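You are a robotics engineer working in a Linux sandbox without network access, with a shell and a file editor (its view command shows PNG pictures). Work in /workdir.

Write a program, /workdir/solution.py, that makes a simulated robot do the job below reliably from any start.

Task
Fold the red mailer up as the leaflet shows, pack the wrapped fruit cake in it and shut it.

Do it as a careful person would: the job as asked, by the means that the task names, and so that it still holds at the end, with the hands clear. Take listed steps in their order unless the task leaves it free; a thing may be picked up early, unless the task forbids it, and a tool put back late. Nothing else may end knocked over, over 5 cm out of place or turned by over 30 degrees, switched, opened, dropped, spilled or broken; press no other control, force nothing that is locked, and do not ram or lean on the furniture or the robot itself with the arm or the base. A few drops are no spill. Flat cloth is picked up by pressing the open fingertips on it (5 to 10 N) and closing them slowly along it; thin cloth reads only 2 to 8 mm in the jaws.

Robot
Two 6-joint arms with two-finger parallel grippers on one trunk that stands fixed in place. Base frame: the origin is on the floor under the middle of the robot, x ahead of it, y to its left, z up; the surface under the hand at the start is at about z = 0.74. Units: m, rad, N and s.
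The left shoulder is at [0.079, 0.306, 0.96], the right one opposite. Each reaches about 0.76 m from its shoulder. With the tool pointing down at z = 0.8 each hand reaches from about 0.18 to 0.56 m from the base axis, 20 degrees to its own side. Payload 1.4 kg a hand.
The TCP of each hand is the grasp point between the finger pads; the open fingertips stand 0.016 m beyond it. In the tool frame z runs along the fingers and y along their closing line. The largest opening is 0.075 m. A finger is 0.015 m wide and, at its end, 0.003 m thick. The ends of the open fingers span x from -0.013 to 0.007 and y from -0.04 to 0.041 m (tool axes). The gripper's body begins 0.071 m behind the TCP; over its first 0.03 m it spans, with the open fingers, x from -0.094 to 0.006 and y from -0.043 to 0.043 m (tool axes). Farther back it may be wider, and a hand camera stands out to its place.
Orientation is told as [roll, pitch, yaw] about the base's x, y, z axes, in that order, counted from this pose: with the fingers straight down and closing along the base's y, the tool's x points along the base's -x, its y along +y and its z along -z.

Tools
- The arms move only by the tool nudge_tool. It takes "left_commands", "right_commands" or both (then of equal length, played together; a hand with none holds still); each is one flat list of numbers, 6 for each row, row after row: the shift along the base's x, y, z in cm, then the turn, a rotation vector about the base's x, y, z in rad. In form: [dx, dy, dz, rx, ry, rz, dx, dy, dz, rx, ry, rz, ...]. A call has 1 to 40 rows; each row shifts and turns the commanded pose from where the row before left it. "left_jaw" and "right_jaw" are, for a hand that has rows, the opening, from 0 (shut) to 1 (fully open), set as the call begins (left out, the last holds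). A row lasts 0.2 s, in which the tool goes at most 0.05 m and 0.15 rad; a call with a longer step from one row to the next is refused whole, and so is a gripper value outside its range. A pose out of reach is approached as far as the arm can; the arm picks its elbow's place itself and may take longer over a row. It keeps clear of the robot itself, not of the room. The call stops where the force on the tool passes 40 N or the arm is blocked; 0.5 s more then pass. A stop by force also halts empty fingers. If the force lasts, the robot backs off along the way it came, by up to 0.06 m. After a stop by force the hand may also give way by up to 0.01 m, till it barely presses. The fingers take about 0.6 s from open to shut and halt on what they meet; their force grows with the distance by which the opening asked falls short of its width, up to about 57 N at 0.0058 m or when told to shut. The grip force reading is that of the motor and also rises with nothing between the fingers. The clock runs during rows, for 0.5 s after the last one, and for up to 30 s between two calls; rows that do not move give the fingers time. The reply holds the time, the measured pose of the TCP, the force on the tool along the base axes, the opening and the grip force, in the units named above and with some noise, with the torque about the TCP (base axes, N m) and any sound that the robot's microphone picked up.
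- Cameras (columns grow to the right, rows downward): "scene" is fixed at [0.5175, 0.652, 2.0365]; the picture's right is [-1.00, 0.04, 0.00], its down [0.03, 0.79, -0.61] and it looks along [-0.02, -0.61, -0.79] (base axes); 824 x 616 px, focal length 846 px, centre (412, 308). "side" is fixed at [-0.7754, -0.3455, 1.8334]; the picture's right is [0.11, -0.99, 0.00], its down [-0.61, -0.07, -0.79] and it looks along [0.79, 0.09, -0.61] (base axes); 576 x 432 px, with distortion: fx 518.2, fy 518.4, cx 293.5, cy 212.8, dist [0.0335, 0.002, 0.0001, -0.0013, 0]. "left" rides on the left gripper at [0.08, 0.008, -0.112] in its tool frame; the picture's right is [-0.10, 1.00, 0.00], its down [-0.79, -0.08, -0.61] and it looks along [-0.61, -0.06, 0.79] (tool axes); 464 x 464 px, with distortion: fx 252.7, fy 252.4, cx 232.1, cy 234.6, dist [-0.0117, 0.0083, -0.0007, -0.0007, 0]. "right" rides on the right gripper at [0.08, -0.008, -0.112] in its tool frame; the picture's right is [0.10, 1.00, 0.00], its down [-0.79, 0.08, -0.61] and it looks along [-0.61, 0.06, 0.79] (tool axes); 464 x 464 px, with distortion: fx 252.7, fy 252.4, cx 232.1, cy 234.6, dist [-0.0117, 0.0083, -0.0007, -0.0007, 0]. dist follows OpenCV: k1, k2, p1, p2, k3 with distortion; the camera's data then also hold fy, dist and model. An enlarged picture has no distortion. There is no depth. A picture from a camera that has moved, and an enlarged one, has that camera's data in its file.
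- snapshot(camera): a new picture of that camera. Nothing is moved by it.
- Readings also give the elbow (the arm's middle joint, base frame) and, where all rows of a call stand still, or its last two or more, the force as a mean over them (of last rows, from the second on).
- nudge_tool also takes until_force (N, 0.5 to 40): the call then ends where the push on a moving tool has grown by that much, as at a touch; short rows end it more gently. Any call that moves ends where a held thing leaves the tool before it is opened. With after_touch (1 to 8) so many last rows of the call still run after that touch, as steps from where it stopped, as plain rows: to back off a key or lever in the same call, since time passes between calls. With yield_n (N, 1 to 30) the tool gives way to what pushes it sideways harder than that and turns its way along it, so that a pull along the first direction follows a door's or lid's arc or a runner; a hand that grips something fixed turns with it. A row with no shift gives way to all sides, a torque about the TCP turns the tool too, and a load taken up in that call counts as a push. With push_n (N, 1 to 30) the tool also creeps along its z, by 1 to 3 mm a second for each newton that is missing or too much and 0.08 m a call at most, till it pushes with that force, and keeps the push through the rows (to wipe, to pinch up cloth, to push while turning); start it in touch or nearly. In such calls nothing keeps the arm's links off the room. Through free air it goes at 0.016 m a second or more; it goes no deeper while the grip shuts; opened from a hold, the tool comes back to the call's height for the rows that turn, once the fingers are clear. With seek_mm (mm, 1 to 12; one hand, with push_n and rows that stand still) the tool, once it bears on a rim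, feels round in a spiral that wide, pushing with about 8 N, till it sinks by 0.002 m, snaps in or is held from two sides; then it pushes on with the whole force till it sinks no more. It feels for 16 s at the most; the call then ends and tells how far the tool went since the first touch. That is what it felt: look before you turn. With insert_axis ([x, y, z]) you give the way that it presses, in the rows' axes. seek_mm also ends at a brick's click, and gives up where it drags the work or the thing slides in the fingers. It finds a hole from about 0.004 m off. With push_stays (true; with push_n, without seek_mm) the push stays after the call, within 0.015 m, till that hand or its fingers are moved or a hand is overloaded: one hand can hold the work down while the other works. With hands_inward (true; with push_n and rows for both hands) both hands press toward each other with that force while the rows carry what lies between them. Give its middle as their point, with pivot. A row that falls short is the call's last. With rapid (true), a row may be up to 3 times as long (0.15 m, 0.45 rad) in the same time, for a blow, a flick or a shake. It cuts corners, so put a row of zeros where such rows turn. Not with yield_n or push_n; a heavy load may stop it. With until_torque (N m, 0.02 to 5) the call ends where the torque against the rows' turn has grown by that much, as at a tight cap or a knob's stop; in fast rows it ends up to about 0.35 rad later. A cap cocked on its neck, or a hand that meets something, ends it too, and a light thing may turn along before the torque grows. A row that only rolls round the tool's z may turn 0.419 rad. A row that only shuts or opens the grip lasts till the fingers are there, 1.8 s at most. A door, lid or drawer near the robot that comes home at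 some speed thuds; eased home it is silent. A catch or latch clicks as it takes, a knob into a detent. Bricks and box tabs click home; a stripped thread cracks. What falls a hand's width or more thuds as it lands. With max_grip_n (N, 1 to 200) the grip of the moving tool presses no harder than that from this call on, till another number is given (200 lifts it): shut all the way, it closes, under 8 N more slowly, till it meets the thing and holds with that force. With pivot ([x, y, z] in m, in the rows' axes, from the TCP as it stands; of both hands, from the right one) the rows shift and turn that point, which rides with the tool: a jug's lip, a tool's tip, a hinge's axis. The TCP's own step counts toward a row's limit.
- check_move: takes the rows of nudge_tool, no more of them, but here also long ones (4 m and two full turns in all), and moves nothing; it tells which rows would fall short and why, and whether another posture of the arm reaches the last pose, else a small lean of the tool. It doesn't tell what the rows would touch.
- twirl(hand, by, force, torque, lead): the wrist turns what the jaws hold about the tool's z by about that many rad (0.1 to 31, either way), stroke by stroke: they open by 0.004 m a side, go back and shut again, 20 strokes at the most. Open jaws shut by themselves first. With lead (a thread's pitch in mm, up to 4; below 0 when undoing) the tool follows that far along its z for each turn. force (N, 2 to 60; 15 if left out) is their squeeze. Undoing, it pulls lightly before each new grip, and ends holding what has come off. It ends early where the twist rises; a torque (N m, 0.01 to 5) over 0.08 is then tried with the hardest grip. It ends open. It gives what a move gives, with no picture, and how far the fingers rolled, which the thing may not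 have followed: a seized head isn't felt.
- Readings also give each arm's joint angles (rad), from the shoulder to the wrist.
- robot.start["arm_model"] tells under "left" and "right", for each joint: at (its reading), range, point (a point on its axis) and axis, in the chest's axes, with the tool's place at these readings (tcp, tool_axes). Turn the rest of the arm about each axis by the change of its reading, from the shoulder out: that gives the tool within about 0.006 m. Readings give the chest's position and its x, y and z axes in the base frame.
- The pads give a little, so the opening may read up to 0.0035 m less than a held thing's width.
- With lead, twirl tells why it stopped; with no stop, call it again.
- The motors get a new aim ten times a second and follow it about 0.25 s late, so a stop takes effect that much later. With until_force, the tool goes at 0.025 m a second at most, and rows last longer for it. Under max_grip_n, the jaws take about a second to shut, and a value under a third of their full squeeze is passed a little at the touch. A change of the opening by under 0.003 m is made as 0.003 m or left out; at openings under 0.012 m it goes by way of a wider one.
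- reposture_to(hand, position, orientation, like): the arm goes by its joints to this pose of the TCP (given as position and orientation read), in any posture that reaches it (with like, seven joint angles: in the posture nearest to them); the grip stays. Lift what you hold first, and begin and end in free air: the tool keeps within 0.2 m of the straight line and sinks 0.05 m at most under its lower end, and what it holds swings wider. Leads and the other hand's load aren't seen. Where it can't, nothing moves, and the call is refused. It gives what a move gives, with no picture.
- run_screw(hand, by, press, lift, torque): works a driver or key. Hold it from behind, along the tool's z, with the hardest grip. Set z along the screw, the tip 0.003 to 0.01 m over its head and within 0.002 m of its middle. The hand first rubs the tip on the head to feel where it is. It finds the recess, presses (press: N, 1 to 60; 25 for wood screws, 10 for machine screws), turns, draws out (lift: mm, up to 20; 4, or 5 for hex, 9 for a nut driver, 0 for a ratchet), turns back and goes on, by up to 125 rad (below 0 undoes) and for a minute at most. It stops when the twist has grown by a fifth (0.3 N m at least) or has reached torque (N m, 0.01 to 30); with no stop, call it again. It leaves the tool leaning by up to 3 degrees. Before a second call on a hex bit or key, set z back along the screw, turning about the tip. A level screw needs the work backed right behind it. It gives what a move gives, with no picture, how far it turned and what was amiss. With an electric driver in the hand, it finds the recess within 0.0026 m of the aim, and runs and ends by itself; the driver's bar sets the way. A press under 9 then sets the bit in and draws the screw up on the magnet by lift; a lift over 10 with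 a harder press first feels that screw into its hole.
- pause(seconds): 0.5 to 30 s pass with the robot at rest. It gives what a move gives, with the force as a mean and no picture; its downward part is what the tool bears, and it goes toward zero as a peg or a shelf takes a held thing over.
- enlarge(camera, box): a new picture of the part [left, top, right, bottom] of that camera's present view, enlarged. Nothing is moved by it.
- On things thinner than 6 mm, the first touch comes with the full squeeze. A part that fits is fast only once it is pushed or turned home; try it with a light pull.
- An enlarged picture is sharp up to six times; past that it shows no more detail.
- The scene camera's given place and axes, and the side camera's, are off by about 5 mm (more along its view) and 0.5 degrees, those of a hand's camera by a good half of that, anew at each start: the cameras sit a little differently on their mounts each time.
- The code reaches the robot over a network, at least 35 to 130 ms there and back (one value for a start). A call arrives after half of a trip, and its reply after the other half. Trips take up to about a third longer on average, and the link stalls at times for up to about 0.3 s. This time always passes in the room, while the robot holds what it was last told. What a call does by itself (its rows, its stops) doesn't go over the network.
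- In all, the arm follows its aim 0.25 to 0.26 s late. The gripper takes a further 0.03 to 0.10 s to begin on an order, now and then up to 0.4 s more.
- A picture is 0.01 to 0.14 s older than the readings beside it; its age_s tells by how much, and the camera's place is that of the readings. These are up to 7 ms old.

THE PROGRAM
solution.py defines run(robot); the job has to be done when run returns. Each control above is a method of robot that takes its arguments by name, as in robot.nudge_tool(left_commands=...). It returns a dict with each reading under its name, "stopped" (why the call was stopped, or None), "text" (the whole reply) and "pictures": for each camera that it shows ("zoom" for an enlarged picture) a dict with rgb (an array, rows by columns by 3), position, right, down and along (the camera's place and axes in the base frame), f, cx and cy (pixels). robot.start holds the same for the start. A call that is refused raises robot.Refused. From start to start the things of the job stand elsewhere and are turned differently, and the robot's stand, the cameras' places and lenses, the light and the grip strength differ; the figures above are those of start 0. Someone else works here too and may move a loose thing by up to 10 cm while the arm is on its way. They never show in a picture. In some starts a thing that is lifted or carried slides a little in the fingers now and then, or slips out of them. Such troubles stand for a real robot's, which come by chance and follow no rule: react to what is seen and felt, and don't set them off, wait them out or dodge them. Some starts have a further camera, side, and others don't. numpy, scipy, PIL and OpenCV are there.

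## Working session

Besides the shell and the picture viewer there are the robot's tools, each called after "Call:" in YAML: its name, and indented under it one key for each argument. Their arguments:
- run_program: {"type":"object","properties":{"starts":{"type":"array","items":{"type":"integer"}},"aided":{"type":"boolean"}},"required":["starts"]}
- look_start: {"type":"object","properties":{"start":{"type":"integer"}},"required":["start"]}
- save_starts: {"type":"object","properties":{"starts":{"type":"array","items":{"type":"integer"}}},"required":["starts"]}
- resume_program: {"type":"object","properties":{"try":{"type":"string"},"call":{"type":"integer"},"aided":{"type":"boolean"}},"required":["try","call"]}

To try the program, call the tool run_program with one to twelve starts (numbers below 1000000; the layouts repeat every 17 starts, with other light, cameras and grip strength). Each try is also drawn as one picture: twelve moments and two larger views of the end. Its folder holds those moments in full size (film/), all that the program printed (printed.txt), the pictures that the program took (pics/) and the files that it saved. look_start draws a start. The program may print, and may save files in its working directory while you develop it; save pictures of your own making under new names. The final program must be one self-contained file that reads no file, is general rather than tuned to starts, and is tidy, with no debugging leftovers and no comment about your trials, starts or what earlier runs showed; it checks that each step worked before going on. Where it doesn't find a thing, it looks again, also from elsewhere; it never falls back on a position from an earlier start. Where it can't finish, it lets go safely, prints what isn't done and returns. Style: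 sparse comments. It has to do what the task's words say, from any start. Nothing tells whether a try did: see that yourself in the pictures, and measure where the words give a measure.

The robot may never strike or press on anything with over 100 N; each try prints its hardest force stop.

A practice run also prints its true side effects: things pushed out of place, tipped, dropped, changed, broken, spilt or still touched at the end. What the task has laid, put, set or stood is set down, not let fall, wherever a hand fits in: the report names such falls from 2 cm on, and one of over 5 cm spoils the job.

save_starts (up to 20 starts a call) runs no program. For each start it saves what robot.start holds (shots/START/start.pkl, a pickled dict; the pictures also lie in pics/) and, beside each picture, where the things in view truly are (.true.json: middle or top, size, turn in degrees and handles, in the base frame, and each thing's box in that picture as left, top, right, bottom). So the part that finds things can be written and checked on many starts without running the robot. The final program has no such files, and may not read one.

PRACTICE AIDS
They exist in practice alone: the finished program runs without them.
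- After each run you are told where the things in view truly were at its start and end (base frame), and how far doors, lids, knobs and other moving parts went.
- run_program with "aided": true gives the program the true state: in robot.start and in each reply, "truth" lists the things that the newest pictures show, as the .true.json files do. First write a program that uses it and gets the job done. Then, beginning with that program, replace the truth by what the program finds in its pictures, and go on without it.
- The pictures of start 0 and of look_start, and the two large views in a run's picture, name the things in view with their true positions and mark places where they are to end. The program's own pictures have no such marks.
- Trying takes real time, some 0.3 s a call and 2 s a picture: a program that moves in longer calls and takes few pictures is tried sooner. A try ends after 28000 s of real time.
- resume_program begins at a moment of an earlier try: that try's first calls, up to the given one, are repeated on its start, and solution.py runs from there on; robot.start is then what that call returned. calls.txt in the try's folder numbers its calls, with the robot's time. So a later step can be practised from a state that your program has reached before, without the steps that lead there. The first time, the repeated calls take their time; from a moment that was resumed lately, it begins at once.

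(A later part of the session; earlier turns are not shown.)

```bash
cd /workdir && cat p1.py p2.py p3.py st2.py dev.py dev2.py
```

```text
def spaced(outline, step=7.0):
    corners = np.array(outline, float)
    return np.vstack([np.linspace(a, b, int(np.linalg.norm(b - a) / step) + 1, endpoint=False)
                      for a, b in zip(corners, np.roll(corners, -1, 0))])


def level(points, height):
    return np.c_[points, np.full(len(points), height)]


FACES = {name: [level(spaced(panel[3]), z) for z in (0, CARD / 2, CARD)] for name, panel in PANELS.items()}


def mailer_faces(angles):
    faces = []
    for name, layers in FACES.items():
        R, t = placement(name, angles)
        faces += [layer @ R.T + t for layer in layers]
    return faces


def cake_slice(height, inset):
    x, y, corner = 75 - inset, 27.5 - inset, 4
    return level(spaced(symmetric([(-x, y - corner), (corner - x, y), (x - corner, y), (x, y - corner)]), 4), height)


CAKE = [cake_slice(*layer) for layer in ((1, 3), (5, 0), (12, 0), (19, 0), (26, 0), (33, 0), (37.5, 4))]


def laid(points, pose):
    """Points of a thing that lies on the table at (x, y, yaw), in the base frame."""
    return points @ turn(Z, pose[2]).T + (pose[0], pose[1], TABLE)


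def sample(image, pixels):
    """Bilinear lookup; NaN outside the picture."""
    return ndimage.map_coordinates(image, [pixels[..., 1], pixels[..., 0]], order=1, cval=np.nan)


class View:
    """A hand camera's picture, sorted by colour at twice its size."""

    def __init__(self, picture, arm, opening):
        self.arm, self.joints = arm, arm.joints_of(picture)
        self.focal = 2 * np.array([picture['f'], picture.get('fy', picture['f'])])
        self.centre = 2 * np.array([picture['cx'], picture['cy']]) + SHIFT
        self.lens = picture.get('dist', [0] * 5)
        self.rgb = cv2.resize(cv2.GaussianBlur(picture['rgb'].astype(np.float32), (0, 0), 0.6), None, fx=2, fy=2)
        self.place()
        r, g, b = cv2.split(self.rgb / (self.rgb.sum(2, keepdims=True) + 20))
        self.own = self.gripper(opening)
        dark = (self.rgb.max(2) < 90) & (np.abs(r - b) < 0.09) & (r > b - 0.01) & (g < r + 0.02)
        self.hidden = self.own | (cv2.dilate(cv2.erode(dark.astype(np.uint8), None, iterations=3), None, iterations=6) > 0)
        red, cake = r - 2 * g + b > 0.2, (g - b > 0.042) & (r - g < 1.1 * (g - b)) & (r - b < 0.26)
        self.masks = {'mailer': red, 'beside': ~red, 'cake': cake, 'green': cake & (g > r), 'cream': cake & (g < r)}
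        self.fields = {}

    def place(self):
        self.position, self.axes = self.arm.camera(self.joints)

    def project(self, points):
        local = (points - self.position) @ self.axes
        x, y = np.moveaxis(np.clip(local[..., :2] / np.maximum(local[..., 2:], 5), -2, 2), -1, 0)
        k1, k2, p1, p2, _ = self.lens
        square = x * x + y * y
        gain = 1 + k1 * square + k2 * square ** 2 + 2 * (p1 * y + p2 * x)
        return np.stack([x * gain + p2 * square, y * gain + p1 * square], -1) * self.focal + self.centre

    def vote(self, colour, points):
        """1 for points that fall on a colour, -1 beside it, 0 out of sight."""
        votes = np.pad(np.where(self.hidden, 0, 2 * self.masks[colour].astype(np.int8) - 1), 1)
        pixels = np.clip(self.project(points) + 1.5, 0, len(votes) - 1).astype(int)
        return votes[pixels[..., 1], pixels[..., 0]]

    def draw(self, outlines):
        mask = np.zeros(self.rgb.shape[:2], np.uint8)
        for pixels in outlines:
            cv2.fillPoly(mask, [np.int32(pixels * 16)], 1, shift=4)
        return mask

    def gripper(self, opening):
        tip, R = self.arm.pose(self.joints)
        finger = np.array([(6, 0, 0), (6, 3, 0), (-6, 3, 0), (-6, 0, 0), (6, 0, -78), (6, 32, -78), (-50, 32, -61), (-95, 0, -63)])
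        body = np.array([(x, y, z) for x in (-94, 10) for y in (-72, 72) for z in (-74, -141)])
        parts = [(finger + (0, opening / 2, 0)) * (1, s, 1) for s in SIDES] + [body]
        hulls = [cv2.convexHull(np.float32(self.project(tip + part @ R.T)))[:, 0] for part in parts]
        return cv2.dilate(self.draw(hulls), None, iterations=16) > 0

    def distance(self, thing):
        """Signed distance to the thing's edge in the picture, NaN where a gripper hides it."""
        if thing not in self.fields:
            inside = cv2.morphologyEx(self.masks[thing].astype(np.uint8), cv2.MORPH_CLOSE, np.ones((7, 7)))
            inside = cv2.morphologyEx(inside, cv2.MORPH_OPEN, np.ones((3, 3))) > 0
            away = [cv2.distanceTransform(np.uint8(~part | self.hidden), cv2.DIST_L2, 5) for part in (inside, ~inside)]
            field = np.clip(np.where(inside, 0.5 - away[1], away[0] - 0.5), -200, 200)
            self.fields[thing] = np.where(self.hidden, np.nan, cv2.GaussianBlur(field, (0, 0), 1))
        return self.fields[thing]

    def contour(self, faces):
        """Which points of the faces lie on their common silhouette."""
        outlines = [self.project(face) for face in faces]
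        filled = cv2.morphologyEx(self.draw(outlines), cv2.MORPH_CLOSE, np.ones((7, 7)))
        return sample(cv2.erode(filled, None).astype(np.float32), np.vstack(outlines)) < 0.6

    def mismatch(self, thing, faces):
        """Pixels where the picture and the faces clearly disagree, and pixels where both show the thing."""
        field, drawn = self.distance(thing), self.draw([self.project(face) for face in faces])
        near, core = cv2.dilate(drawn, None, iterations=40) > 0, cv2.erode(drawn, None, iterations=6) > 0
        extra = near & (cv2.dilate(drawn, None, iterations=6) == 0) & (field < -3)
        return extra.sum() + (core & (field > 5)).sum(), (core & (field < 0)).sum()


def fit(views, thing, shape, guess, spread, scales=(24, 16, 10, 6, 4, 3, 2, 1.5, 1.5)):
    """Moves a shape's parameters until its silhouettes lie on the thing's edges; also tells how many points do."""
    x, spread = np.array(guess, float), np.array(spread, float)
    for scale in scales:
        faces = shape(x)
        rims = [view.contour(faces) for view in views]

        def errors(values):
            points = np.vstack(shape(values))
            return np.concatenate([sample(v.distance(thing), v.project(points[rim])) for v, rim in zip(views, rims)])

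        for _ in range(2):
            error = errors(x)
            slopes = np.array([(errors(x + 0.02 * step) - error) / 0.02 for step in np.diag(spread)]).T
            seen = np.isfinite(slopes).all(1)
            error, slopes = error[seen], slopes[seen]
            weighted = slopes.T / (scale ** 2 + error ** 2) / 8
            x -= spread * np.linalg.solve(weighted @ slopes + np.eye(len(x)), weighted @ error + (x - guess) / spread)
    return x, int((np.abs(error) < 3).sum()), len(error)


BLANK = mailer_faces({})
AROUND_BLANK = symmetric([(-150, 60), (-150, 130), (-115, 190), (-85, 215), (-40, 265), (40, 265), (85, 215), (125, 185),
                          (200, 175), (255, 130), (315, 100), (325, 30)])


def dots(faces):
    """Some points well inside the faces."""
    return np.vstack([0.7 * face[::8] + 0.3 * face.mean(0) for face in faces[1::3]])


BLANK_PATTERN = [('mailer', dots(BLANK)), ('beside', level(spaced(AROUND_BLANK, 40), 0))]


def search(views, pattern, centre, reach, steps):
    """The pose around a centre at which the points of a pattern best fall on their colours, and its score."""
    xs, ys, yaws = (c + np.arange(-r, r + 1, s) for c, r, s in zip(centre, reach, steps))
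    spots = level(np.stack(np.meshgrid(xs, ys), -1).reshape(-1, 2), TABLE)
    found = []
    for yaw in yaws:
        scores = np.min([sum(view.vote(colour, spots[:, None] + points @ turn(Z, yaw).T).mean(1) for view in views)
                         for colour, points in pattern], 0)
        found.append((scores.max(), (*spots[scores.argmax(), :2], yaw)))
    score, pose = max(found)
    return np.array(pose, float), score


def sight_blank(view, pose):
    """Where the camera truly stands in the frame of the flat card, or None."""
    def placed(x):
        return turn(Z, pose[2]) @ rot(np.radians(x[3:])), np.r_[pose[:2], TABLE] + x[:3]

    def shape(x):
        R, t = placed(x)
        return [face @ R.T + t for face in BLANK]

    x, good, count = fit([view], 'mailer', shape, np.zeros(6), [25, 25, 15, 4, 4, 4])
    wrong, right = view.mismatch('mailer', shape(x))
    sight_blank.info = good, count, wrong, right
    if good < max(100, 0.7 * count) or wrong > 0.02 * right:
        return None
    R, t = placed(x)
    return (view.position - t) @ R, R.T @ view.axes


def fingertip_pixels(view):
    """Where the ends of the open fingers should show."""
    tip, R = view.arm.pose(view.joints)
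    return view.project(tip + np.array([(5.5, s * 39, 0) for s in SIDES]) @ R.T)


def find_fingertips(views, half=44):
    """Where they do show: the topmost points that stay dark in all pictures."""
    bright = np.max([view.rgb.max(2) for view in views], 0)
    tips = []
    for u, v in fingertip_pixels(views[0]).astype(int) - half:
        window = bright[v:v + 2 * half, u:u + 2 * half]
        labels = ndimage.label(window < np.percentile(window, [3, 50]).mean())[0]
        rows, columns = np.nonzero(labels == np.bincount(labels[-1], labels[-1] > 0).argmax())
        top = rows < rows.min() + 6
        tips.append((u + columns[top].mean(), v + rows[top].mean() - 3.5))
    return np.array(tips)


def calibrate(arms, sightings, fingertips, poses):
    """Fits the arms' errors and the card's poses to the sightings and to the fingertips' pixels."""
    count = 2 * len(ARM_ERRORS)

    def errors(x):
        for arm, values in zip(arms, x[:count].reshape(2, -1)):
            arm.correct(values)
        found = []
        for view, place, axes, index in sightings:
            pose, ray = x[count:].reshape(-1, 3)[index], axes @ (0, -0.39, 0.92)
            sight = -ray * place[2] / ray[2]
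            view.place()
            R = view.axes @ axes.T
            found.append(np.r_[(view.position + R @ sight * (1 + view.arm.depth) - laid(place + sight, pose)) / 1.1,
                               np.degrees(rotvec(R @ turn(Z, -pose[2]))) / 0.25])
        for view, pixels in fingertips:
            view.place()
            found.append((fingertip_pixels(view) - pixels).ravel() / 1.2)
        return np.concatenate([x[:count]] + [e / (1 + e @ e / 40) ** 0.25 for e in found])

    x = least_squares(errors, np.concatenate([arm.errors for arm in arms] + list(poses)), ftol=1e-3, max_nfev=20).x
    calibrate.left = errors(x)[count:]
    return x[count:].reshape(-1, 3)


OVERVIEW = [{LEFT: ((390, 300, 320), (195, 30, 195)), RIGHT: ((360, -170, 320), (180, 22, 180))},
            {LEFT: ((360, 130, 320), (180, 22, 180)), RIGHT: ((410, -220, 320), (170, 38, 170))}]
AROUND = {LEFT: [(199, 25, 149), (111, 35, 111), (89, 35, 159), (67, 35, 137)],
          RIGHT: [(177, 22, 177), (199, 35, 129), (243, 35, 173), (89, 35, 159)]}


class Eyes:
    """Finds the things with the hand cameras, and calibrates the arms on the flat card."""

    def __init__(self, robot, hands):
        self.robot, self.hands = robot, hands
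        self.views, self.sightings, self.fingertips, self.poses = [], [], [], np.zeros((0, 3))

    def view(self, side):
        picture = self.robot.snapshot(camera=NAME[side])['pictures'][NAME[side]]
        return View(picture, self.hands.arms[side], self.hands.opening(side))

    def sight(self, view):
        pose = self.poses[-1]
        found = sight_blank(view, pose) or sight_blank(view, search([view], BLANK_PATTERN, pose, (150, 150, 16), (15, 15, 4))[0])
        if found:
            self.sightings.append((view, *found, len(self.poses) - 1))
        return found

    def calibrate(self):
        self.poses = calibrate(list(self.hands.arms.values()), self.sightings, self.fingertips, self.poses)
        for view in self.views:
            view.place()
        self.hands.sync()

    def facing(self, side, target, R, height=295):
        """Fingertip position from which the camera has the target in its free field."""
        eye, sight = R @ self.hands.arms[side].eye, R @ (-0.24, 0, 0.97)
        return np.r_[(target - sight * (target[2] - height - eye[2]) / sight[2] - eye)[:2], height]

    def survey(self):
        hands = self.hands
        self.views = [View(self.robot.start['pictures'][NAME[s]], hands.arms[s], hands.opening(s)) for s in SIDES]
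        hands.move({s: [((max(hands.aim[s][0][0], 345), hands.aim[s][0][1], 315), hand(s, 180, 24, 180))] for s in SIDES}, jaws=JAWS)
        for poses in OVERVIEW:
            hands.move({s: [(point, hand(s, *axes))] for s, (point, axes) in poses.items()}, hold=2)
            self.views += [self.view(s) for s in SIDES]
        guesses = [(*search([view], BLANK_PATTERN, (450, 0, 0), (250, 400, 180), (25, 25, 8)), view) for view in self.views]
        guesses = [pose for pose, _, view in sorted(guesses, key=lambda guess: -guess[1]) if sight_blank(view, pose)]
        if not guesses:
            raise Trouble('the mailer was not found')
        self.poses = np.array(guesses[:1])
        for view in self.views:
            self.sight(view)
        self.calibrate()
        for side in SIDES[::-1]:
            hands.go(-side, (at(-side, 370, 380, 310), hand(-side, 180, 25, 180)))
            for axes in AROUND[side]:
                R = hand(side, *axes)
                point = self.facing(side, np.r_[laid(50 * X, self.poses[-1])[:2], 0], R)
                point = at(side, np.clip(point[0], 300, 450), np.clip(side * point[1], -110, 260), point[2])
                if hands.solve(side, point, R) is not None:
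                    hands.go(side, (point, R), hold=2)
                    self.views.append(self.view(side))
                    self.sight(self.views[-1])
        for arm in hands.arms.values():
            own = [view for view in self.views if view.arm is arm]
            self.fingertips.append((own[0], find_fingertips(own)))
        self.calibrate()


def cake_dots(xs):
    return np.array([(x, y, z) for x in xs for y in (-15, 15) for z in (12, 28)], float)


CAKE_PATTERN = [('cream', cake_dots((-62, -45))), ('green', cake_dots((-14, 14))), ('cream', cake_dots((45, 62)))]
CELL = 5.0
MAP = np.stack(np.meshgrid(np.arange(0, 1000, CELL), np.arange(-700, 700, CELL), TABLE, indexing='ij'), -1)[:, :, 0]


def table_map(views, pose):
    """For each cell of MAP, how many pictures show the table there and how many show something else."""
    yes, no = np.zeros((2, *MAP.shape[:2]))
    ring = laid(level(spaced(AROUND_BLANK), 0), pose)
    for view in views:
        r, g, b = cv2.split(view.rgb / (view.rgb.sum(2, keepdims=True) + 20))
        warmth = np.where(view.hidden | view.masks['mailer'], np.nan, r - b)
        usual = sample(warmth, view.project(ring))
        if np.isfinite(usual).sum() < 25:
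            continue
        pixels = view.project(MAP)
        found = sample(warmth, pixels) - np.nanpercentile(usual, 40)
        yes += np.abs(found) < 0.045
        no += np.abs(found) > 0.045
    return yes, no
ST2={'arm_model': {'left': {'at': [0.54838, 0.28938, 0.0, 1.45281, 1.39958, 1.56486, 0.54646], 'range': [[-2.58309, 3.01942], [-1.53589, 2.05949], [0.0, 0.0], [0.03491, 3.05433], [-1.53589, 1.53589], [0.03491, 3.10669], [-2.05949, 2.05949]], 'point': [[0.06, 0.3, -0.0409], [0.0771, 0.2896, 0.0], [0.0771, 0.2896, 0.0], [0.1413, 0.2503, 0.253], [0.3561, 0.1191, 0.2704], [0.3898, 0.0985, 0.1964], [0.356, 0.1189, 0.1611]], 'axis': [[0.0, 0.0, -1.0], [0.5213, 0.8533, 0.0], [0.0, 0.0, 0.0], [0.5213, 0.8533, 0.0], [0.5213, 0.8533, 0.0], [0.8533, -0.5213, -0.0002], [0.0032, 0.005, 1.0]], 'slides': [False, False, False, False, False, False, False], 'tcp': [0.3115, 0.1184, 0.0302], 'tool_axes': [[-1.0, 0.002, 0.0032], [0.002, 1.0, -0.005], [-0.0032, -0.005, -1.0]]}, 'right': {'at': [0.52726, 0.25185, 0.0, 1.49732, 1.38946, 1.56591, 0.525], 'range': [[-2.58309, 3.01942], [-1.53589, 2.05949], [0.0, 0.0], [0.03491, 3.05433], [-1.53589, 1.53589], [0.03491, 3.10669], [-2.05949, 2.05949]], 'point': [[0.06, -0.3, -0.0409], [0.0773, -0.2899, 0.0], [0.0773, -0.2899, 0.0], [0.1341, -0.2568, 0.2557], [0.3517, -0.1301, 0.2713], [0.386, -0.1102, 0.1974], [0.3519, -0.1299, 0.162]], 'axis': [[0.0, 0.0, 1.0], [-0.5031, 0.8642, 0.0], [0.0, 0.0, 0.0], [-0.5031, 0.8642, 0.0], [-0.5031, 0.8642, 0.0], [-0.8642, -0.5031, -0.003], [0.0001, 0.0057, -1.0]], 'slides': [False, False, False, False, False, False, False], 'tcp': [0.3079, -0.1292, 0.031], 'tool_axes': [[-1.0, -0.0023, -0.0001], [-0.0023, 1.0, 0.0057], [0.0001, 0.0057, -1.0]]}}, 'chest position': [-0.0, -0.0, 0.9599], 'pictures': {'scene':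 {'position': [0.9935, -0.0817, 1.6642], 'right': [-0.0026, 1.0, 0.0], 'down': [0.8257, 0.0022, -0.5642], 'along': [-0.5642, -0.0015, -0.8257], 'f': 672.5, 'cx': 412.0, 'cy': 308.0, 'age_s': 0.07}, 'right': {'position': [0.227, -0.1382, 1.1031], 'right': [-0.099, 0.9951, 0.0064], 'down': [0.787, 0.0745, 0.6125], 'along': [0.6089, 0.0657, -0.7904], 'f': 252.7, 'cx': 232.1, 'cy': 234.6, 'fy': 252.4, 'dist': [-0.0117, 0.0083, -0.0007, -0.0007, 0.0], 'model': 'radial', 'age_s': 0.042}, 'left': {'position': [0.2315, 0.1273, 1.1019], 'right': [0.1001, 0.995, -0.0048], 'down': [0.7891, -0.0765, 0.6095], 'along': [0.6061, -0.0648, -0.7927], 'f': 252.7, 'cx': 232.1, 'cy': 234.6, 'fy': 252.4, 'dist': [-0.0117, 0.0083, -0.0007, -0.0007, 0.0], 'model': 'radial', 'age_s': 0.037}, 'side': {'position': [0.3004, 0.7853, 1.2702], 'right': [-0.9826, -0.1857, 0.0], 'down': [-0.0827, 0.4378, -0.8953], 'along': [0.1662, -0.8797, -0.4455], 'f': 581.5, 'cx': 293.5, 'cy': 212.8, 'fy': 581.7, 'dist': [0.0335, 0.002, 0.0001, -0.0013, 0.0], 'model': 'radial', 'age_s': 0.049}}}
for c in ST2["pictures"].values():
    for k in ("position","right","down","along"): c[k]=np.array(c[k])


import pickle, os
DQ={RIGHT:np.radians([-0.6,1.2,-1.5,2.2,1.4,-1.4]),LEFT:np.radians([0,-0.8,1.8,-1.8,-0.3,4.2])}
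TN={'front wall':'front','back wall':'back','lid':'lid','tuck flap':'flap'}
for _s in SIDES:
    for _a,_b in (('front ear','front ear'),('back ear','back ear'),('outer wall','outer'),('wall top','rim'),('inner wall','inner'),('lid wing','wing')): TN[NAME[_s]+' '+_a]=(_b,_s)
def sn(k): return k[:2] if isinstance(k,str) else 'RL'[k[1]>0]+(k[0][0]+'e' if 'ear' in k[0] else k[0][0])
def f1(v): return '['+' '.join('%.1f'%x for x in v)+']'
def f0(v): return '['+' '.join('%d'%round(x) for x in v)+']'
def project0(c,P):
    d=np.asarray(P)/1000-c['position']; z=d@c['along']
    return np.stack([d@c['right']/z*c['f']+c['cx'],d@c['down']/z*c['f']+c['cy']],-1)
class Dev(Hands):
    def __init__(s,robot,cen=None,psi=0,dq=DQ):
        s.st=robot.start if 'scene' in robot.start.get('pictures',{}) and 'arm_model' in robot.start else ST2
        Hands.__init__(s,robot,s.st); s.ang={}; s.shown={}; s.cake=None
        for k in SIDES: s.arms[k].correct(np.r_[dq[k],np.zeros(13)]/ARM_ERRORS)
        s.sync()
        if cen is not None: s.set_frame(np.r_[cen,740],psi)
        s.note()
    def note(s):
        for t in s.reply.get('truth',[]):
            if t['name']=='red mailer': s.box=(np.array(t['centre'])*1000,t['yaw']+90,t['tilt'])
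            elif 'cake' in t['name']: s.cake=(np.array(t['centre'])*1000,t['yaw'],t['tilt'])
            elif t['name'][11:] in TN: s.ang[TN[t['name'][11:]]]=t['now']
    def rebase(s,*fake):
        s.note()
        if fake and not hasattr(s,'box'): s.set_frame(np.r_[fake[0],740],fake[1])
        if hasattr(s,'box'): s.set_frame(np.r_[s.box[0][:2],740],s.box[1])
    def move(s,paths,tag=None,**k):
        try: Hands.move(s,paths,**k)
        except Trouble as e:
            s.say('TROUBLE %s %s'%(tag,e),paths); raise
        s.note()
        if tag: s.say(tag,paths)
        elif s.extra(): print(s.extra())
    def extra(s):
        return ''.join(' <'+l[:150]+'>' for l in s.reply['text'].split('\n') if l and not l.startswith(('t:','left_','right_','left joints','right joints','chest','stops so','stopped')))
    def say(s,tag,hs=()):
        s.note(); o=tag
        for h in hs: o+=' %s%s e%s F%s w%.1f/%.0f'%(NAME[h][0],f0(s.tip(h)[0]),f0(s.tip(h)[0]-s.aim[h][0]),f0(s.axes.T@s.reply.get(NAME[h]+'_mean force',s.read(h,'ft_force'))),s.opening(h),s.read(h,'grasp_force'))
        if hasattr(s,'box'):
            b='box%s %.0f/%s'%(f0(s.axes.T@(s.box[0]-s.origin)),s.box[1]-np.degrees(rotvec(s.axes)[2]),s.box[2])
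            if b!=s.shown.get('box'): o+=' '+b; s.shown['box']=b
        for k,v in s.ang.items():
            if abs(v-s.shown.get(k,0))>1.5: o+=' %s=%d'%(sn(k),round(v)); s.shown[k]=v
        print(o+s.extra())
    def look(s,p=(0,0,30),w=260,cam='scene'):
        u,v=project0(s.st['pictures'][cam],s.origin+s.axes@np.array(p))
        return s.robot.enlarge(camera=cam,box=[int(u-w*2/3),int(v-w/2),int(u+w*2/3),int(v+w/2)])


LOG=[]
class DevEyes(Eyes):
    def view(s,side):
        r=s.robot.snapshot(camera=NAME[side]); pic=r['pictures'][NAME[side]]; H=s.hands
        LOG.append((side,pic,H.joints(side),H.opening(side),dict(H.reply,pictures=None),getattr(s,'tag','')))
        return View(pic,H.arms[side],H.opening(side))
    def sight(s,v):
        f=Eyes.sight(s,v); print('sight','+' if f else '-',sight_blank.info[0],end=' '); return f
    def calibrate(s):
        Eyes.calibrate(s); print('cal',s.poses.round(1).tolist(),'rms %.2f'%np.sqrt(np.mean(calibrate.left**2)),*[f1(np.degrees(a.offsets))+f1(a.mount) for a in s.hands.arms.values()])
def dump(robot):
    pickle.dump(({k:v for k,v in robot.start.items()},LOG),open('log.pkl','wb'))
```

```bash
cd /workdir && cat s5.py; cat rec.py; cat off.py; cat lays.py; cat col.py; cat x1.py
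```

```text
def pack_cake(M, side, lean=20, depth=20):
    for height in (110, 45, 45, 45, 45, 0):
        centre, yaw = M.axes.T @ (M.cake[0] - M.origin), M.cake[1] - np.degrees(rotvec(M.axes)[2])
        boom = side * (yaw + 180)
        R, grip = hand(side, boom, lean, boom), np.r_[centre[:2], depth]
        M.go(side, (grip + (-height / 3, 0, height), R), jaws=JAWS, step=20); print(M.cake)
    M.grip(side, 0, 5, hold=8); M.say('grip', [side])
    weight = 3.5 * Z
    down = turn(Y, -11) @ hand(side, 90, lean)
    spot = np.array([5, 0, CARD + depth + 5.5])
    M.go(side, (grip + (-20, 0, 80), R, weight), step=20, tag='lifted'); print(M.cake)
    M.go(side, (at(side, -25, 200, 130), down, weight), (spot + (-14, 0, 95), down, weight), step=25, hold=2, tag='over'); print(M.axes.T @ (M.cake[0] - M.origin), M.cake[1:])
    M.go(side, (spot + (-3, 0, 20), down, weight), step=15, hold=1, tag='in'); print(M.axes.T @ (M.cake[0] - M.origin), M.cake[1:])
    M.go(side, (spot, down), step=6, hold=1, tag='down'); print(M.axes.T @ (M.cake[0] - M.origin), M.cake[1:])
    M.look((0, 0, 80), 300, 'side')
    M.grip(side, 64, hold=3); M.say('open', [side])
    M.go(side, (spot + (-16, 0, 110), down), tag='out'); print(M.axes.T @ (M.cake[0] - M.origin), M.cake[1:])
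"""records the whole folding job in the box frame with ideal arms"""
import pickle,sys
for f in ('k1.py','f1.py','col.py'): exec(open(f).read())
np.set_printoptions(precision=0,suppress=True,linewidth=200)
ST=pickle.load(open('shots/2/start.pkl','rb')); AR={s:Arm(ST,s) for s in SIDES}
def ready(s,high=False): return (at(s,25,215,275),hand(s,90,40,112)) if high else (at(s,25,178,275),hand(s,90,26,120))
class Rec:
    def __init__(s): s.angles=dict.fromkeys(PANELS,0.); s.aim={k:(*ready(k),np.zeros(6)) for k in SIDES}; s.w={k:0 for k in SIDES}; s.log=[]
    def move(s,paths,jaws=None,tag=None,**k):
        for h,path in paths.items():
            if jaws is not None: s.w[h]=jaws
            for p,R,*w in path:
                a=s.aim[h]; s.aim[h]=(a[0] if p is None else np.array(p,float),a[1] if R is None else R,np.r_[w[0],0,0,0][:6] if w else np.zeros(6))
                s.log.append((s.step,tag,h,a,s.aim[h],s.w[h],s.aim[-h],s.w[-h]))
    def go(s,h,*p,**k): s.move({h:p},**k)
    def grip(s,h,w,*a,**k): s.w[h]=w
    def wait(s,t): pass
    def opening(s,h): return 3
def record(edge=LEFT,lifter=LEFT,top=LEFT):
    r=Rec(); S={}; e=edge
    ears=lambda s:{('front ear',s):85,('back ear',s):85}; lock=lambda s:{('outer',s):90,('rim',s):81,('inner',s):98}
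    for name,f,a,new in (('front',fold_front_wall,(e,160),{'front':86}),('lift',lift_back_wall,(lifter,),{'back':42}),('back',crease_back_wall,(e,150),{'back':88}),
        ('earsA',fold_ears,(-e,e),ears(-e)),('earsB',fold_ears,(e,e),{**ears(e),'front':78,'back':78}),('square',square_walls,(e,0),{'front':86,'back':86}),
        ('creaseA',crease_side,(e,),{('outer',e):33}),('rollA',roll_side,(e,),lock(e)),('creaseB',crease_side,(-e,),{('outer',-e):33}),('rollB',roll_side,(-e,),{**lock(-e),'front':89,'back':89}),
        ('wingL',fold_wing,(LEFT,152),{('wing',LEFT):90}),('wingR',fold_wing,(RIGHT,152),{('wing',RIGHT):90}),('flap',crease_flap,(top,114),{'flap':62,'lid':-4}),('lid',crease_lid,(top,),{'lid':50}),('tuck',tuck_flap,(top,),{'lid':90,'flap':90})):
        r.step=name; before=dict(r.angles); f(r,*a); r.angles.update(new); S[name]=(before,dict(r.angles))
        r.move({s:[ready(s,name in('rollB','wingL','wingR','flap'))] for s in SIDES},tag='READY')
    return r.log,S
def between(a,b,n):
    for f in np.linspace(0,1,n+1)[1:]: yield a[0]+f*(b[0]-a[0]),rot(f*rotvec(b[1]@a[1].T))@a[1]
def margins(log,x,y,psi):
    T=turn(Z,psi); o={}
    for step,tag,h,a,b,w,*_ in log:
        q=AR[h].posture(np.r_[x,y,740]+T@b[0],T@b[1])
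        if q is not None: q=q+AR[h].give(q,(b[2].reshape(2,3)@T.T).ravel())
        m=-30 if q is None else np.degrees(AR[h].margin(q)); k='READY' if tag=='READY' else step
        if m<o.get(k,(99,))[0]: o[k]=(m,tag,h,b[0],None if q is None else np.argmin(np.minimum(q-AR[h].limits[:,0],AR[h].limits[:,1]-q)))
    return o
if __name__=='__main__':
    log,S=record()
    for pose in ((390,-120,-5),(390,-50,-5),(390,30,-5),(390,110,-5),(375,-120,-15),(405,0,0),(400,90,5)):
        print(pose,*['\n    %s %.0f %s %s %s j%s'%(k,*v) for k,v in margins(log,*pose).items() if v[0]<7])
import pickle,time,sys,glob
for f in ('k1.py','s1.py','p1.py','p2.py'): exec(open(f).read())
from lays import *
np.set_printoptions(precision=1,suppress=True,linewidth=200)
def load(run):
    st,LOG=pickle.load(open(glob.glob(f'runs/{run}*/log.pkl')[0],'rb')); AR={s:Arm(st,s) for s in SIDES}
    return st,AR,[View(p,AR[s],w) for s,p,q,w,r,t in LOG],LOG
def show(v,faces=None,thing='mailer'):
    im=np.clip(v.rgb[...,::-1],0,255).astype('u1').copy(); im[v.hidden]=im[v.hidden]*0.6+(90,0,0)
    if faces is not None:
        for p in v.project(np.vstack(faces)[v.contour(faces)]): cv2.circle(im,(int(p[0]),int(p[1])),3,(0,255,0),-1)
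    return im
def sheet(ims,cols=4,w=380):
    ims=[cv2.resize(i,(w,int(w*i.shape[0]/i.shape[1])),interpolation=cv2.INTER_AREA) for i in ims]
    while len(ims)%cols: ims.append(ims[0]*0)
    cv2.imwrite('v/m.png',np.vstack([np.hstack(ims[k:k+cols]) for k in range(0,len(ims),cols)]))
def surveyed(run,n=12):
    st,LOG=pickle.load(open(glob.glob(f'runs/{run}*/log.pkl')[0],'rb')); AR={s:Arm(st,s) for s in SIDES}; i=int(run.split('start')[1])%17
    V=[View(st['pictures'][NAME[s]],AR[s],75) for s in SIDES]+[View(p,AR[s],w) for s,p,q,w,r,t in LOG[:n]]; pose=np.array((*LAY[i][0],LAY[i][1]),float); S=[]
    for v in V:
        f=sight_blank(v,pose) or sight_blank(v,search([v],BLANK_PATTERN,pose,(90,90,8),(15,15,4))[0])
        if f: S.append((v,*f,0))
    FT=[([v for v in V if v.arm is a][0],find_fingertips([v for v in V if v.arm is a])) for a in AR.values()]
    p=calibrate(list(AR.values()),S,FT,pose[None])[0]
    for v in V: v.place()
    return i,AR,V,p
LAY=[((430,-214),-18,(595,74),165),((358,-214),-53,(609,-36),161),((370,-65),-27,(632,167),20),((341,-158),-76,(635,112),115),((393,-225),-47,(688,-159),73),((300,-205),-46,(687,44),-79),((331,-74),-28,(676,14),-59),((331,-106),-77,(541,62),173),((315,-165),-41,(610,103),-93),((348,-250),-14,(607,118),-55),((370,-122),-16,(666,137),6),((434,-155),-28,(615,187),133),((383,39),-51,(694,6),-96),((450,-54),-75,(561,253),-61),((388,-13),-22,(745,204),-23),((429,-88),-44,(598,229),130),((302,-111),-35,(535,40),-85)]
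ROOM=[(200,710,735,-30),(200,665,630,-90),(93,763,440,-10),(200,770,660,0),(250,710,610,-70),(195,710,665,-50),(160,840,620,50),(115,665,600,-70),(155,710,565,-55),(196,718,750,-20),(210,738,640,-40),(305,410,700,-350),(120,835,430,40),(88,811,620,70),(145,860,500,100),(90,810,565,70),(100,725,500,-55)]
"""clearances of the hand from the card; exec after k1"""
def hand_points(w=0.0):
    P=[]
    for z in np.r_[np.arange(16,-62,-3.0)]:
        t=np.interp(-z,[-16,10,48,62],[3,7,25,27]); x0=np.interp(-z,[-16,30,47],[-6,-50,-95])
        for x in np.linspace(x0,6,max(3,int((6-x0)/4))):
            for sg in (1,-1):
                for y in (w/2,w/2+t): P.append((x,sg*y,z))
    hy=max(43,w/2+30)
    for x in np.linspace(-94,6,21):
        for y in np.linspace(-hy,hy,19):
            for z in (-62,-72,-82): P.append((x,y,z))
    for z in np.arange(-82,-190,-6):
        for a in np.arange(0,6.28,0.25): P.append((-44+32*np.cos(a),32*np.sin(a),z))
    for x in np.arange(-15,100,5):
        for y in (-18,0,18) if x>65 else (-6,6):
            for z in (-97,-111,-125): P.append((x,y,z))
    return np.array(P)-(0,0,16)
BALL=np.array([v for v in np.random.RandomState(0).randn(160,3)]); BALL/=np.linalg.norm(BALL,axis=1)[:,None]
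def wrist_points(side,p,R,orgs=((385,-50),(385,85))):
    o=[np.zeros((0,3))]
    for org in orgs:
        q=AR[side].solve(np.r_[org,740]+np.array(p,float),R)
        if q is None: continue
        P=AR[side].chain(q)[2]-np.r_[org,740]
        o+=[P[4]+52*BALL,P[3]+45*BALL,P[5]+40*BALL,P[3]*.75+P[2]*.25+38*BALL]
    return np.vstack(o)
def sn(k): return k if isinstance(k,str) else 'RL'[k[1]>0]+' '+k[0]
def poly_dist(Q,poly):
    poly=np.array(poly,float); a=poly; b=np.roll(poly,-1,0); d=b-a
    t=np.clip(((Q[:,None]-a)*d).sum(2)/np.maximum((d*d).sum(1),1e-9),0,1); D=np.linalg.norm(Q[:,None]-a-t[...,None]*d,axis=2).min(1)
    cr=((a[:,1]>Q[:,None,1])!=(b[:,1]>Q[:,None,1]))&(Q[:,None,0]<a[:,0]+(Q[:,None,1]-a[:,1])*d[:,0]/np.where(d[:,1]==0,1e-9,d[:,1]))
    return np.where(cr.sum(1)%2==1,0,D)
def clear(point,R,angles,w=0,lim=10,org=(385,50),other=None,side=1):
    H=hand_points(w); W=H@R.T+point; o=[]
    V=wrist_points(side,point,R); W=np.vstack([W,V]); H=np.vstack([H,0*V-999])
    for k in PANELS:
        Q,t=placement(k,angles); L=(W-t)@Q; near=np.abs(L[:,2]-1.5)<lim+2
        if not near.any(): continue
        d=np.hypot(poly_dist(L[near,:2],PANELS[k][3]),np.maximum(np.abs(L[near,2]-1.5)-1.5,0)); i=d.argmin()
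        if d[i]<lim:
            up=-H[near][d<d[i]+0.7,2]; o.append('%s %.0f@%d-%d'%(sn(k),d[i],up.min(),up.max()))
    if W[:,2].min()<lim: o.append('table %.0f@%d'%(W[:,2].min(),-H[W[:,2].argmin(),2]))
    B=W[H[:,0]>-900]+np.r_[org,0]; d=np.hypot(np.maximum(B[:,0]-170,0),np.maximum(np.abs(B[:,2]-100)-25,0)).min()
    if d<lim+10: o.append('shelf %.0f'%d)
    if other is not None:
        from scipy.spatial import cKDTree
        d=cKDTree(hand_points(other[2] if len(other)>2 else 0)@other[1].T+other[0]).query(W)[0].min()
        if d<40: o.append('OTHER %.0f'%d)
    return '; '.join(o)
def reach(side,p,R): return worst(side,p,R)
from scipy.spatial import cKDTree
def card_cloud(angles,keys):
    P=[]
    for k in keys:
        poly=np.array(PANELS[k][3],float); lo,hi=poly.min(0),poly.max(0)
        G=np.stack(np.meshgrid(np.arange(lo[0],hi[0],3.),np.arange(lo[1],hi[1],3.)),-1).reshape(-1,2); G=G[poly_dist(G,poly)==0]
        E=np.vstack([np.linspace(a,b,int(np.linalg.norm(a-b)/2)+2) for a,b in zip(poly,np.roll(poly,-1,0))])
        G=np.vstack([G,E]); P.append(on(k,np.c_[G,np.full(len(G),1.5)],angles))
    return np.vstack(P)
def candidates(booms=range(45,271,15),leans=(0,12,24,34,44,54,62),step=20):
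    return [(b,l,t) for b in booms for l in leans for t in (range(0,360,step) if l else [90])]
def best_path(side,way,w=0,cands=None,smooth=0.06,want=16,extra=None,free=22,wt=4):
    """way: list of (point, angles, target panels, other hand or None)"""
    C=cands or candidates(); RS=np.array([hand(side,*c) for c in C]); H=hand_points(w); H=H[np.r_[np.arange(0,len(H),4)]]; up=-H[:,2]
    cost=[]
    for n,(p,angles,target,other) in enumerate(way):
        T=cKDTree(card_cloud(angles,[k for k in PANELS if k not in target])); T2=cKDTree(card_cloud(angles,target)) if target else None
        T3=cKDTree(hand_points(other[2] if len(other)>2 else 0)@other[1].T+other[0]) if other else None
        c=np.full(len(C),1e3)
        for i,R in enumerate(RS):
            W=H@R.T+p
            if W[up>8,2].min()<3: continue
            m=99
            for o,psi in POSES[::-1]:
                m=min(m,mp(side,p,R,o,psi))
                if m<5: break
            if m<5: continue
            need=np.minimum(want,4+up*0.25)
            v=max(0,(need-T.query(W,distance_upper_bound=30)[0]+1.5).max())**2/8+max(0,18-m)**2/30+max(0,(need-W[:,2]).max())**2/8
            if T2: v+=max(0,(np.minimum(want,wt+(up-free)*0.2)-T2.query(W,distance_upper_bound=30)[0]+1.5)[up>free].max())**2/6
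            if T3: v+=max(0,30-T3.query(W,distance_upper_bound=40)[0].min())**2/30
            v+=max(0,20-np.hypot(np.maximum(W[:,0]+375-170,0),np.maximum(np.abs(W[:,2]-100)-25,0)).min())**2/10
            V=wrist_points(side,p,R)[::2]; v+=max(0,want-min(T.query(V,distance_upper_bound=30)[0].min(),T2.query(V,distance_upper_bound=30)[0].min() if T2 else 99))**2/8
            c[i]=v+C[i][1]*0.004+(extra(n,R) if extra else 0)
        cost.append(c)
    q=Rotation.from_matrix(RS).as_quat(); D=(2*np.degrees(np.arccos(np.clip(np.abs(q@q.T),0,1)))*smooth)**2/3
    acc=cost[0]; back=[]
    for c in cost[1:]:
        S=acc[:,None]+D; back.append(S.argmin(0)); acc=S.min(0)+c
    i=acc.argmin(); out=[i]
    for b in back[::-1]: i=b[i]; out.append(i)
    out=out[::-1]
    for i,c,(p,angles,target,other) in zip(out,cost,way): print(np.round(p),C[i],'cost %.1f'%c[i],'reach',reach(side,p,RS[i]),clear(p,RS[i],angles,w,lim=14,other=other,side=side))
    return [C[i] for i in out]


def run(robot):
    M = Dev(robot, dq={s: np.zeros(6) for s in SIDES}); E = DevEyes(robot, M); rs = np.random.RandomState(1)
    try:
        E.survey()
        pose = E.poses[-1]; print('truth', getattr(M, 'box', None))
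        for s in SIDES:
            M.go(-s, (at(-s, 370, 380, 310), hand(-s, 180, 25, 180)))
            n = 0; E.tag = 'rand'
            while n < 22:
                R = hand(s, rs.uniform(75, 235), rs.uniform(5, 45), rs.uniform(70, 200))
                p = E.facing(s, np.r_[laid(np.array([rs.uniform(-80, 200), rs.uniform(-130, 130), 0]), pose)[:2], 0], R, rs.uniform(70, 260))
                q = M.solve(s, p, R)
                if q is None or M.arms[s].margin(q) < 0.12 or not (300 < p[0] < 520 and -110 < s * p[1] < 190): continue
                M.go(s, (p, R), hold=2); E.view(s); n += 1
            R = hand(s, 150, 15, 110)
            p = laid(np.array([0, s * 60, CARD + sole(R)]), pose) - TABLE * Z
            M.go(s, (p + 60 * Z, R), jaws=0, hold=2)
            E.tag = 'low'; E.view(s)
            M.go(s, (p + 12 * Z, R), hold=2); z0 = M.tip(s)[0][2] - M.aim[s][0][2]
            M.go(s, (p + 2 * Z, R), (p - 1.5 * Z, R, -10 * Z), step=5, hold=2); M.say('press', [s])
            print('ZERR', NAME[s], '%.1f (lag %.1f)' % (M.tip(s)[0][2] - p[2], z0))
            E.tag = 'down'; E.view(s)
            M.go(s, (p + 12 * Z, R), (np.r_[p[:2], 200], R))
    finally:
        dump(robot)
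```

```bash
cd /workdir; cat fake.py
```

```text
"""dry run of solution.py with ideal arms: python3 fake.py START"""
from lib0 import *
import sys,runpy,os,copy
class Refused(Exception): pass
class Fake:
    Refused=Refused
    def __init__(s,i):
        s.start=pickle.load(open(f'/workdir/shots/{i}/start.pkl','rb')); s.arm={h:Arm(s.start,h) for h in ('left','right')}
        s.r={k:v for k,v in s.start.items() if k not in('pictures','arm_model')}; s.r['truth']=[]; s.r['text']=''; s.r['stopped']=None
        s.cmd={h:pose(s.r,h) for h in s.arm}; s.q={h:joints(s.r,h) for h in s.arm}; s.n=0
    def nudge_tool(s,**k):
        s.n+=1
        for h in s.arm:
            rows=np.reshape(k.get(h+'_commands',[]),(-1,6)); assert len(rows)<=40
            for w in rows:
                if np.linalg.norm(w[:3])>5 or np.linalg.norm(w[3:])>0.15: raise Refused('long row')
                p,R=s.cmd[h]; s.cmd[h]=(p+w[:3]/100,rot(w[3:])@R); s.q[h],e=s.arm[h].ik(*s.cmd[h],s.q[h])
                if e>0.001: print('FAKE: unreachable',h,s.n,e)
            p,R=s.cmd[h]; s.r[h+'_position']=list(p); s.r[h+'_orientation']=list(Ro.from_matrix(R@DOWN).as_euler('xyz'))
            q=np.zeros(7); q[IDX]=s.q[h]; s.r[h+'_joint angles']=list(q)
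            if h+'_jaw' in k: s.r[h+'_opening']=max(k[h+'_jaw']*0.075,0.065 if 'max_grip_n' in k else 0)
        return dict(s.r)
    def pause(s,**k): return dict(s.r)
    def enlarge(s,**k): return {'pictures':{'zoom':s.start['pictures']['scene']}}
    def snapshot(s,camera): return {'pictures':{camera:s.start['pictures'][camera]}}
os.makedirs('/tmp/fk',exist_ok=True); os.chdir('/tmp/fk')
runpy.run_path('/workdir/solution.py')['run'](Fake(int(sys.argv[1]) if sys.argv[1:] else 2))
```

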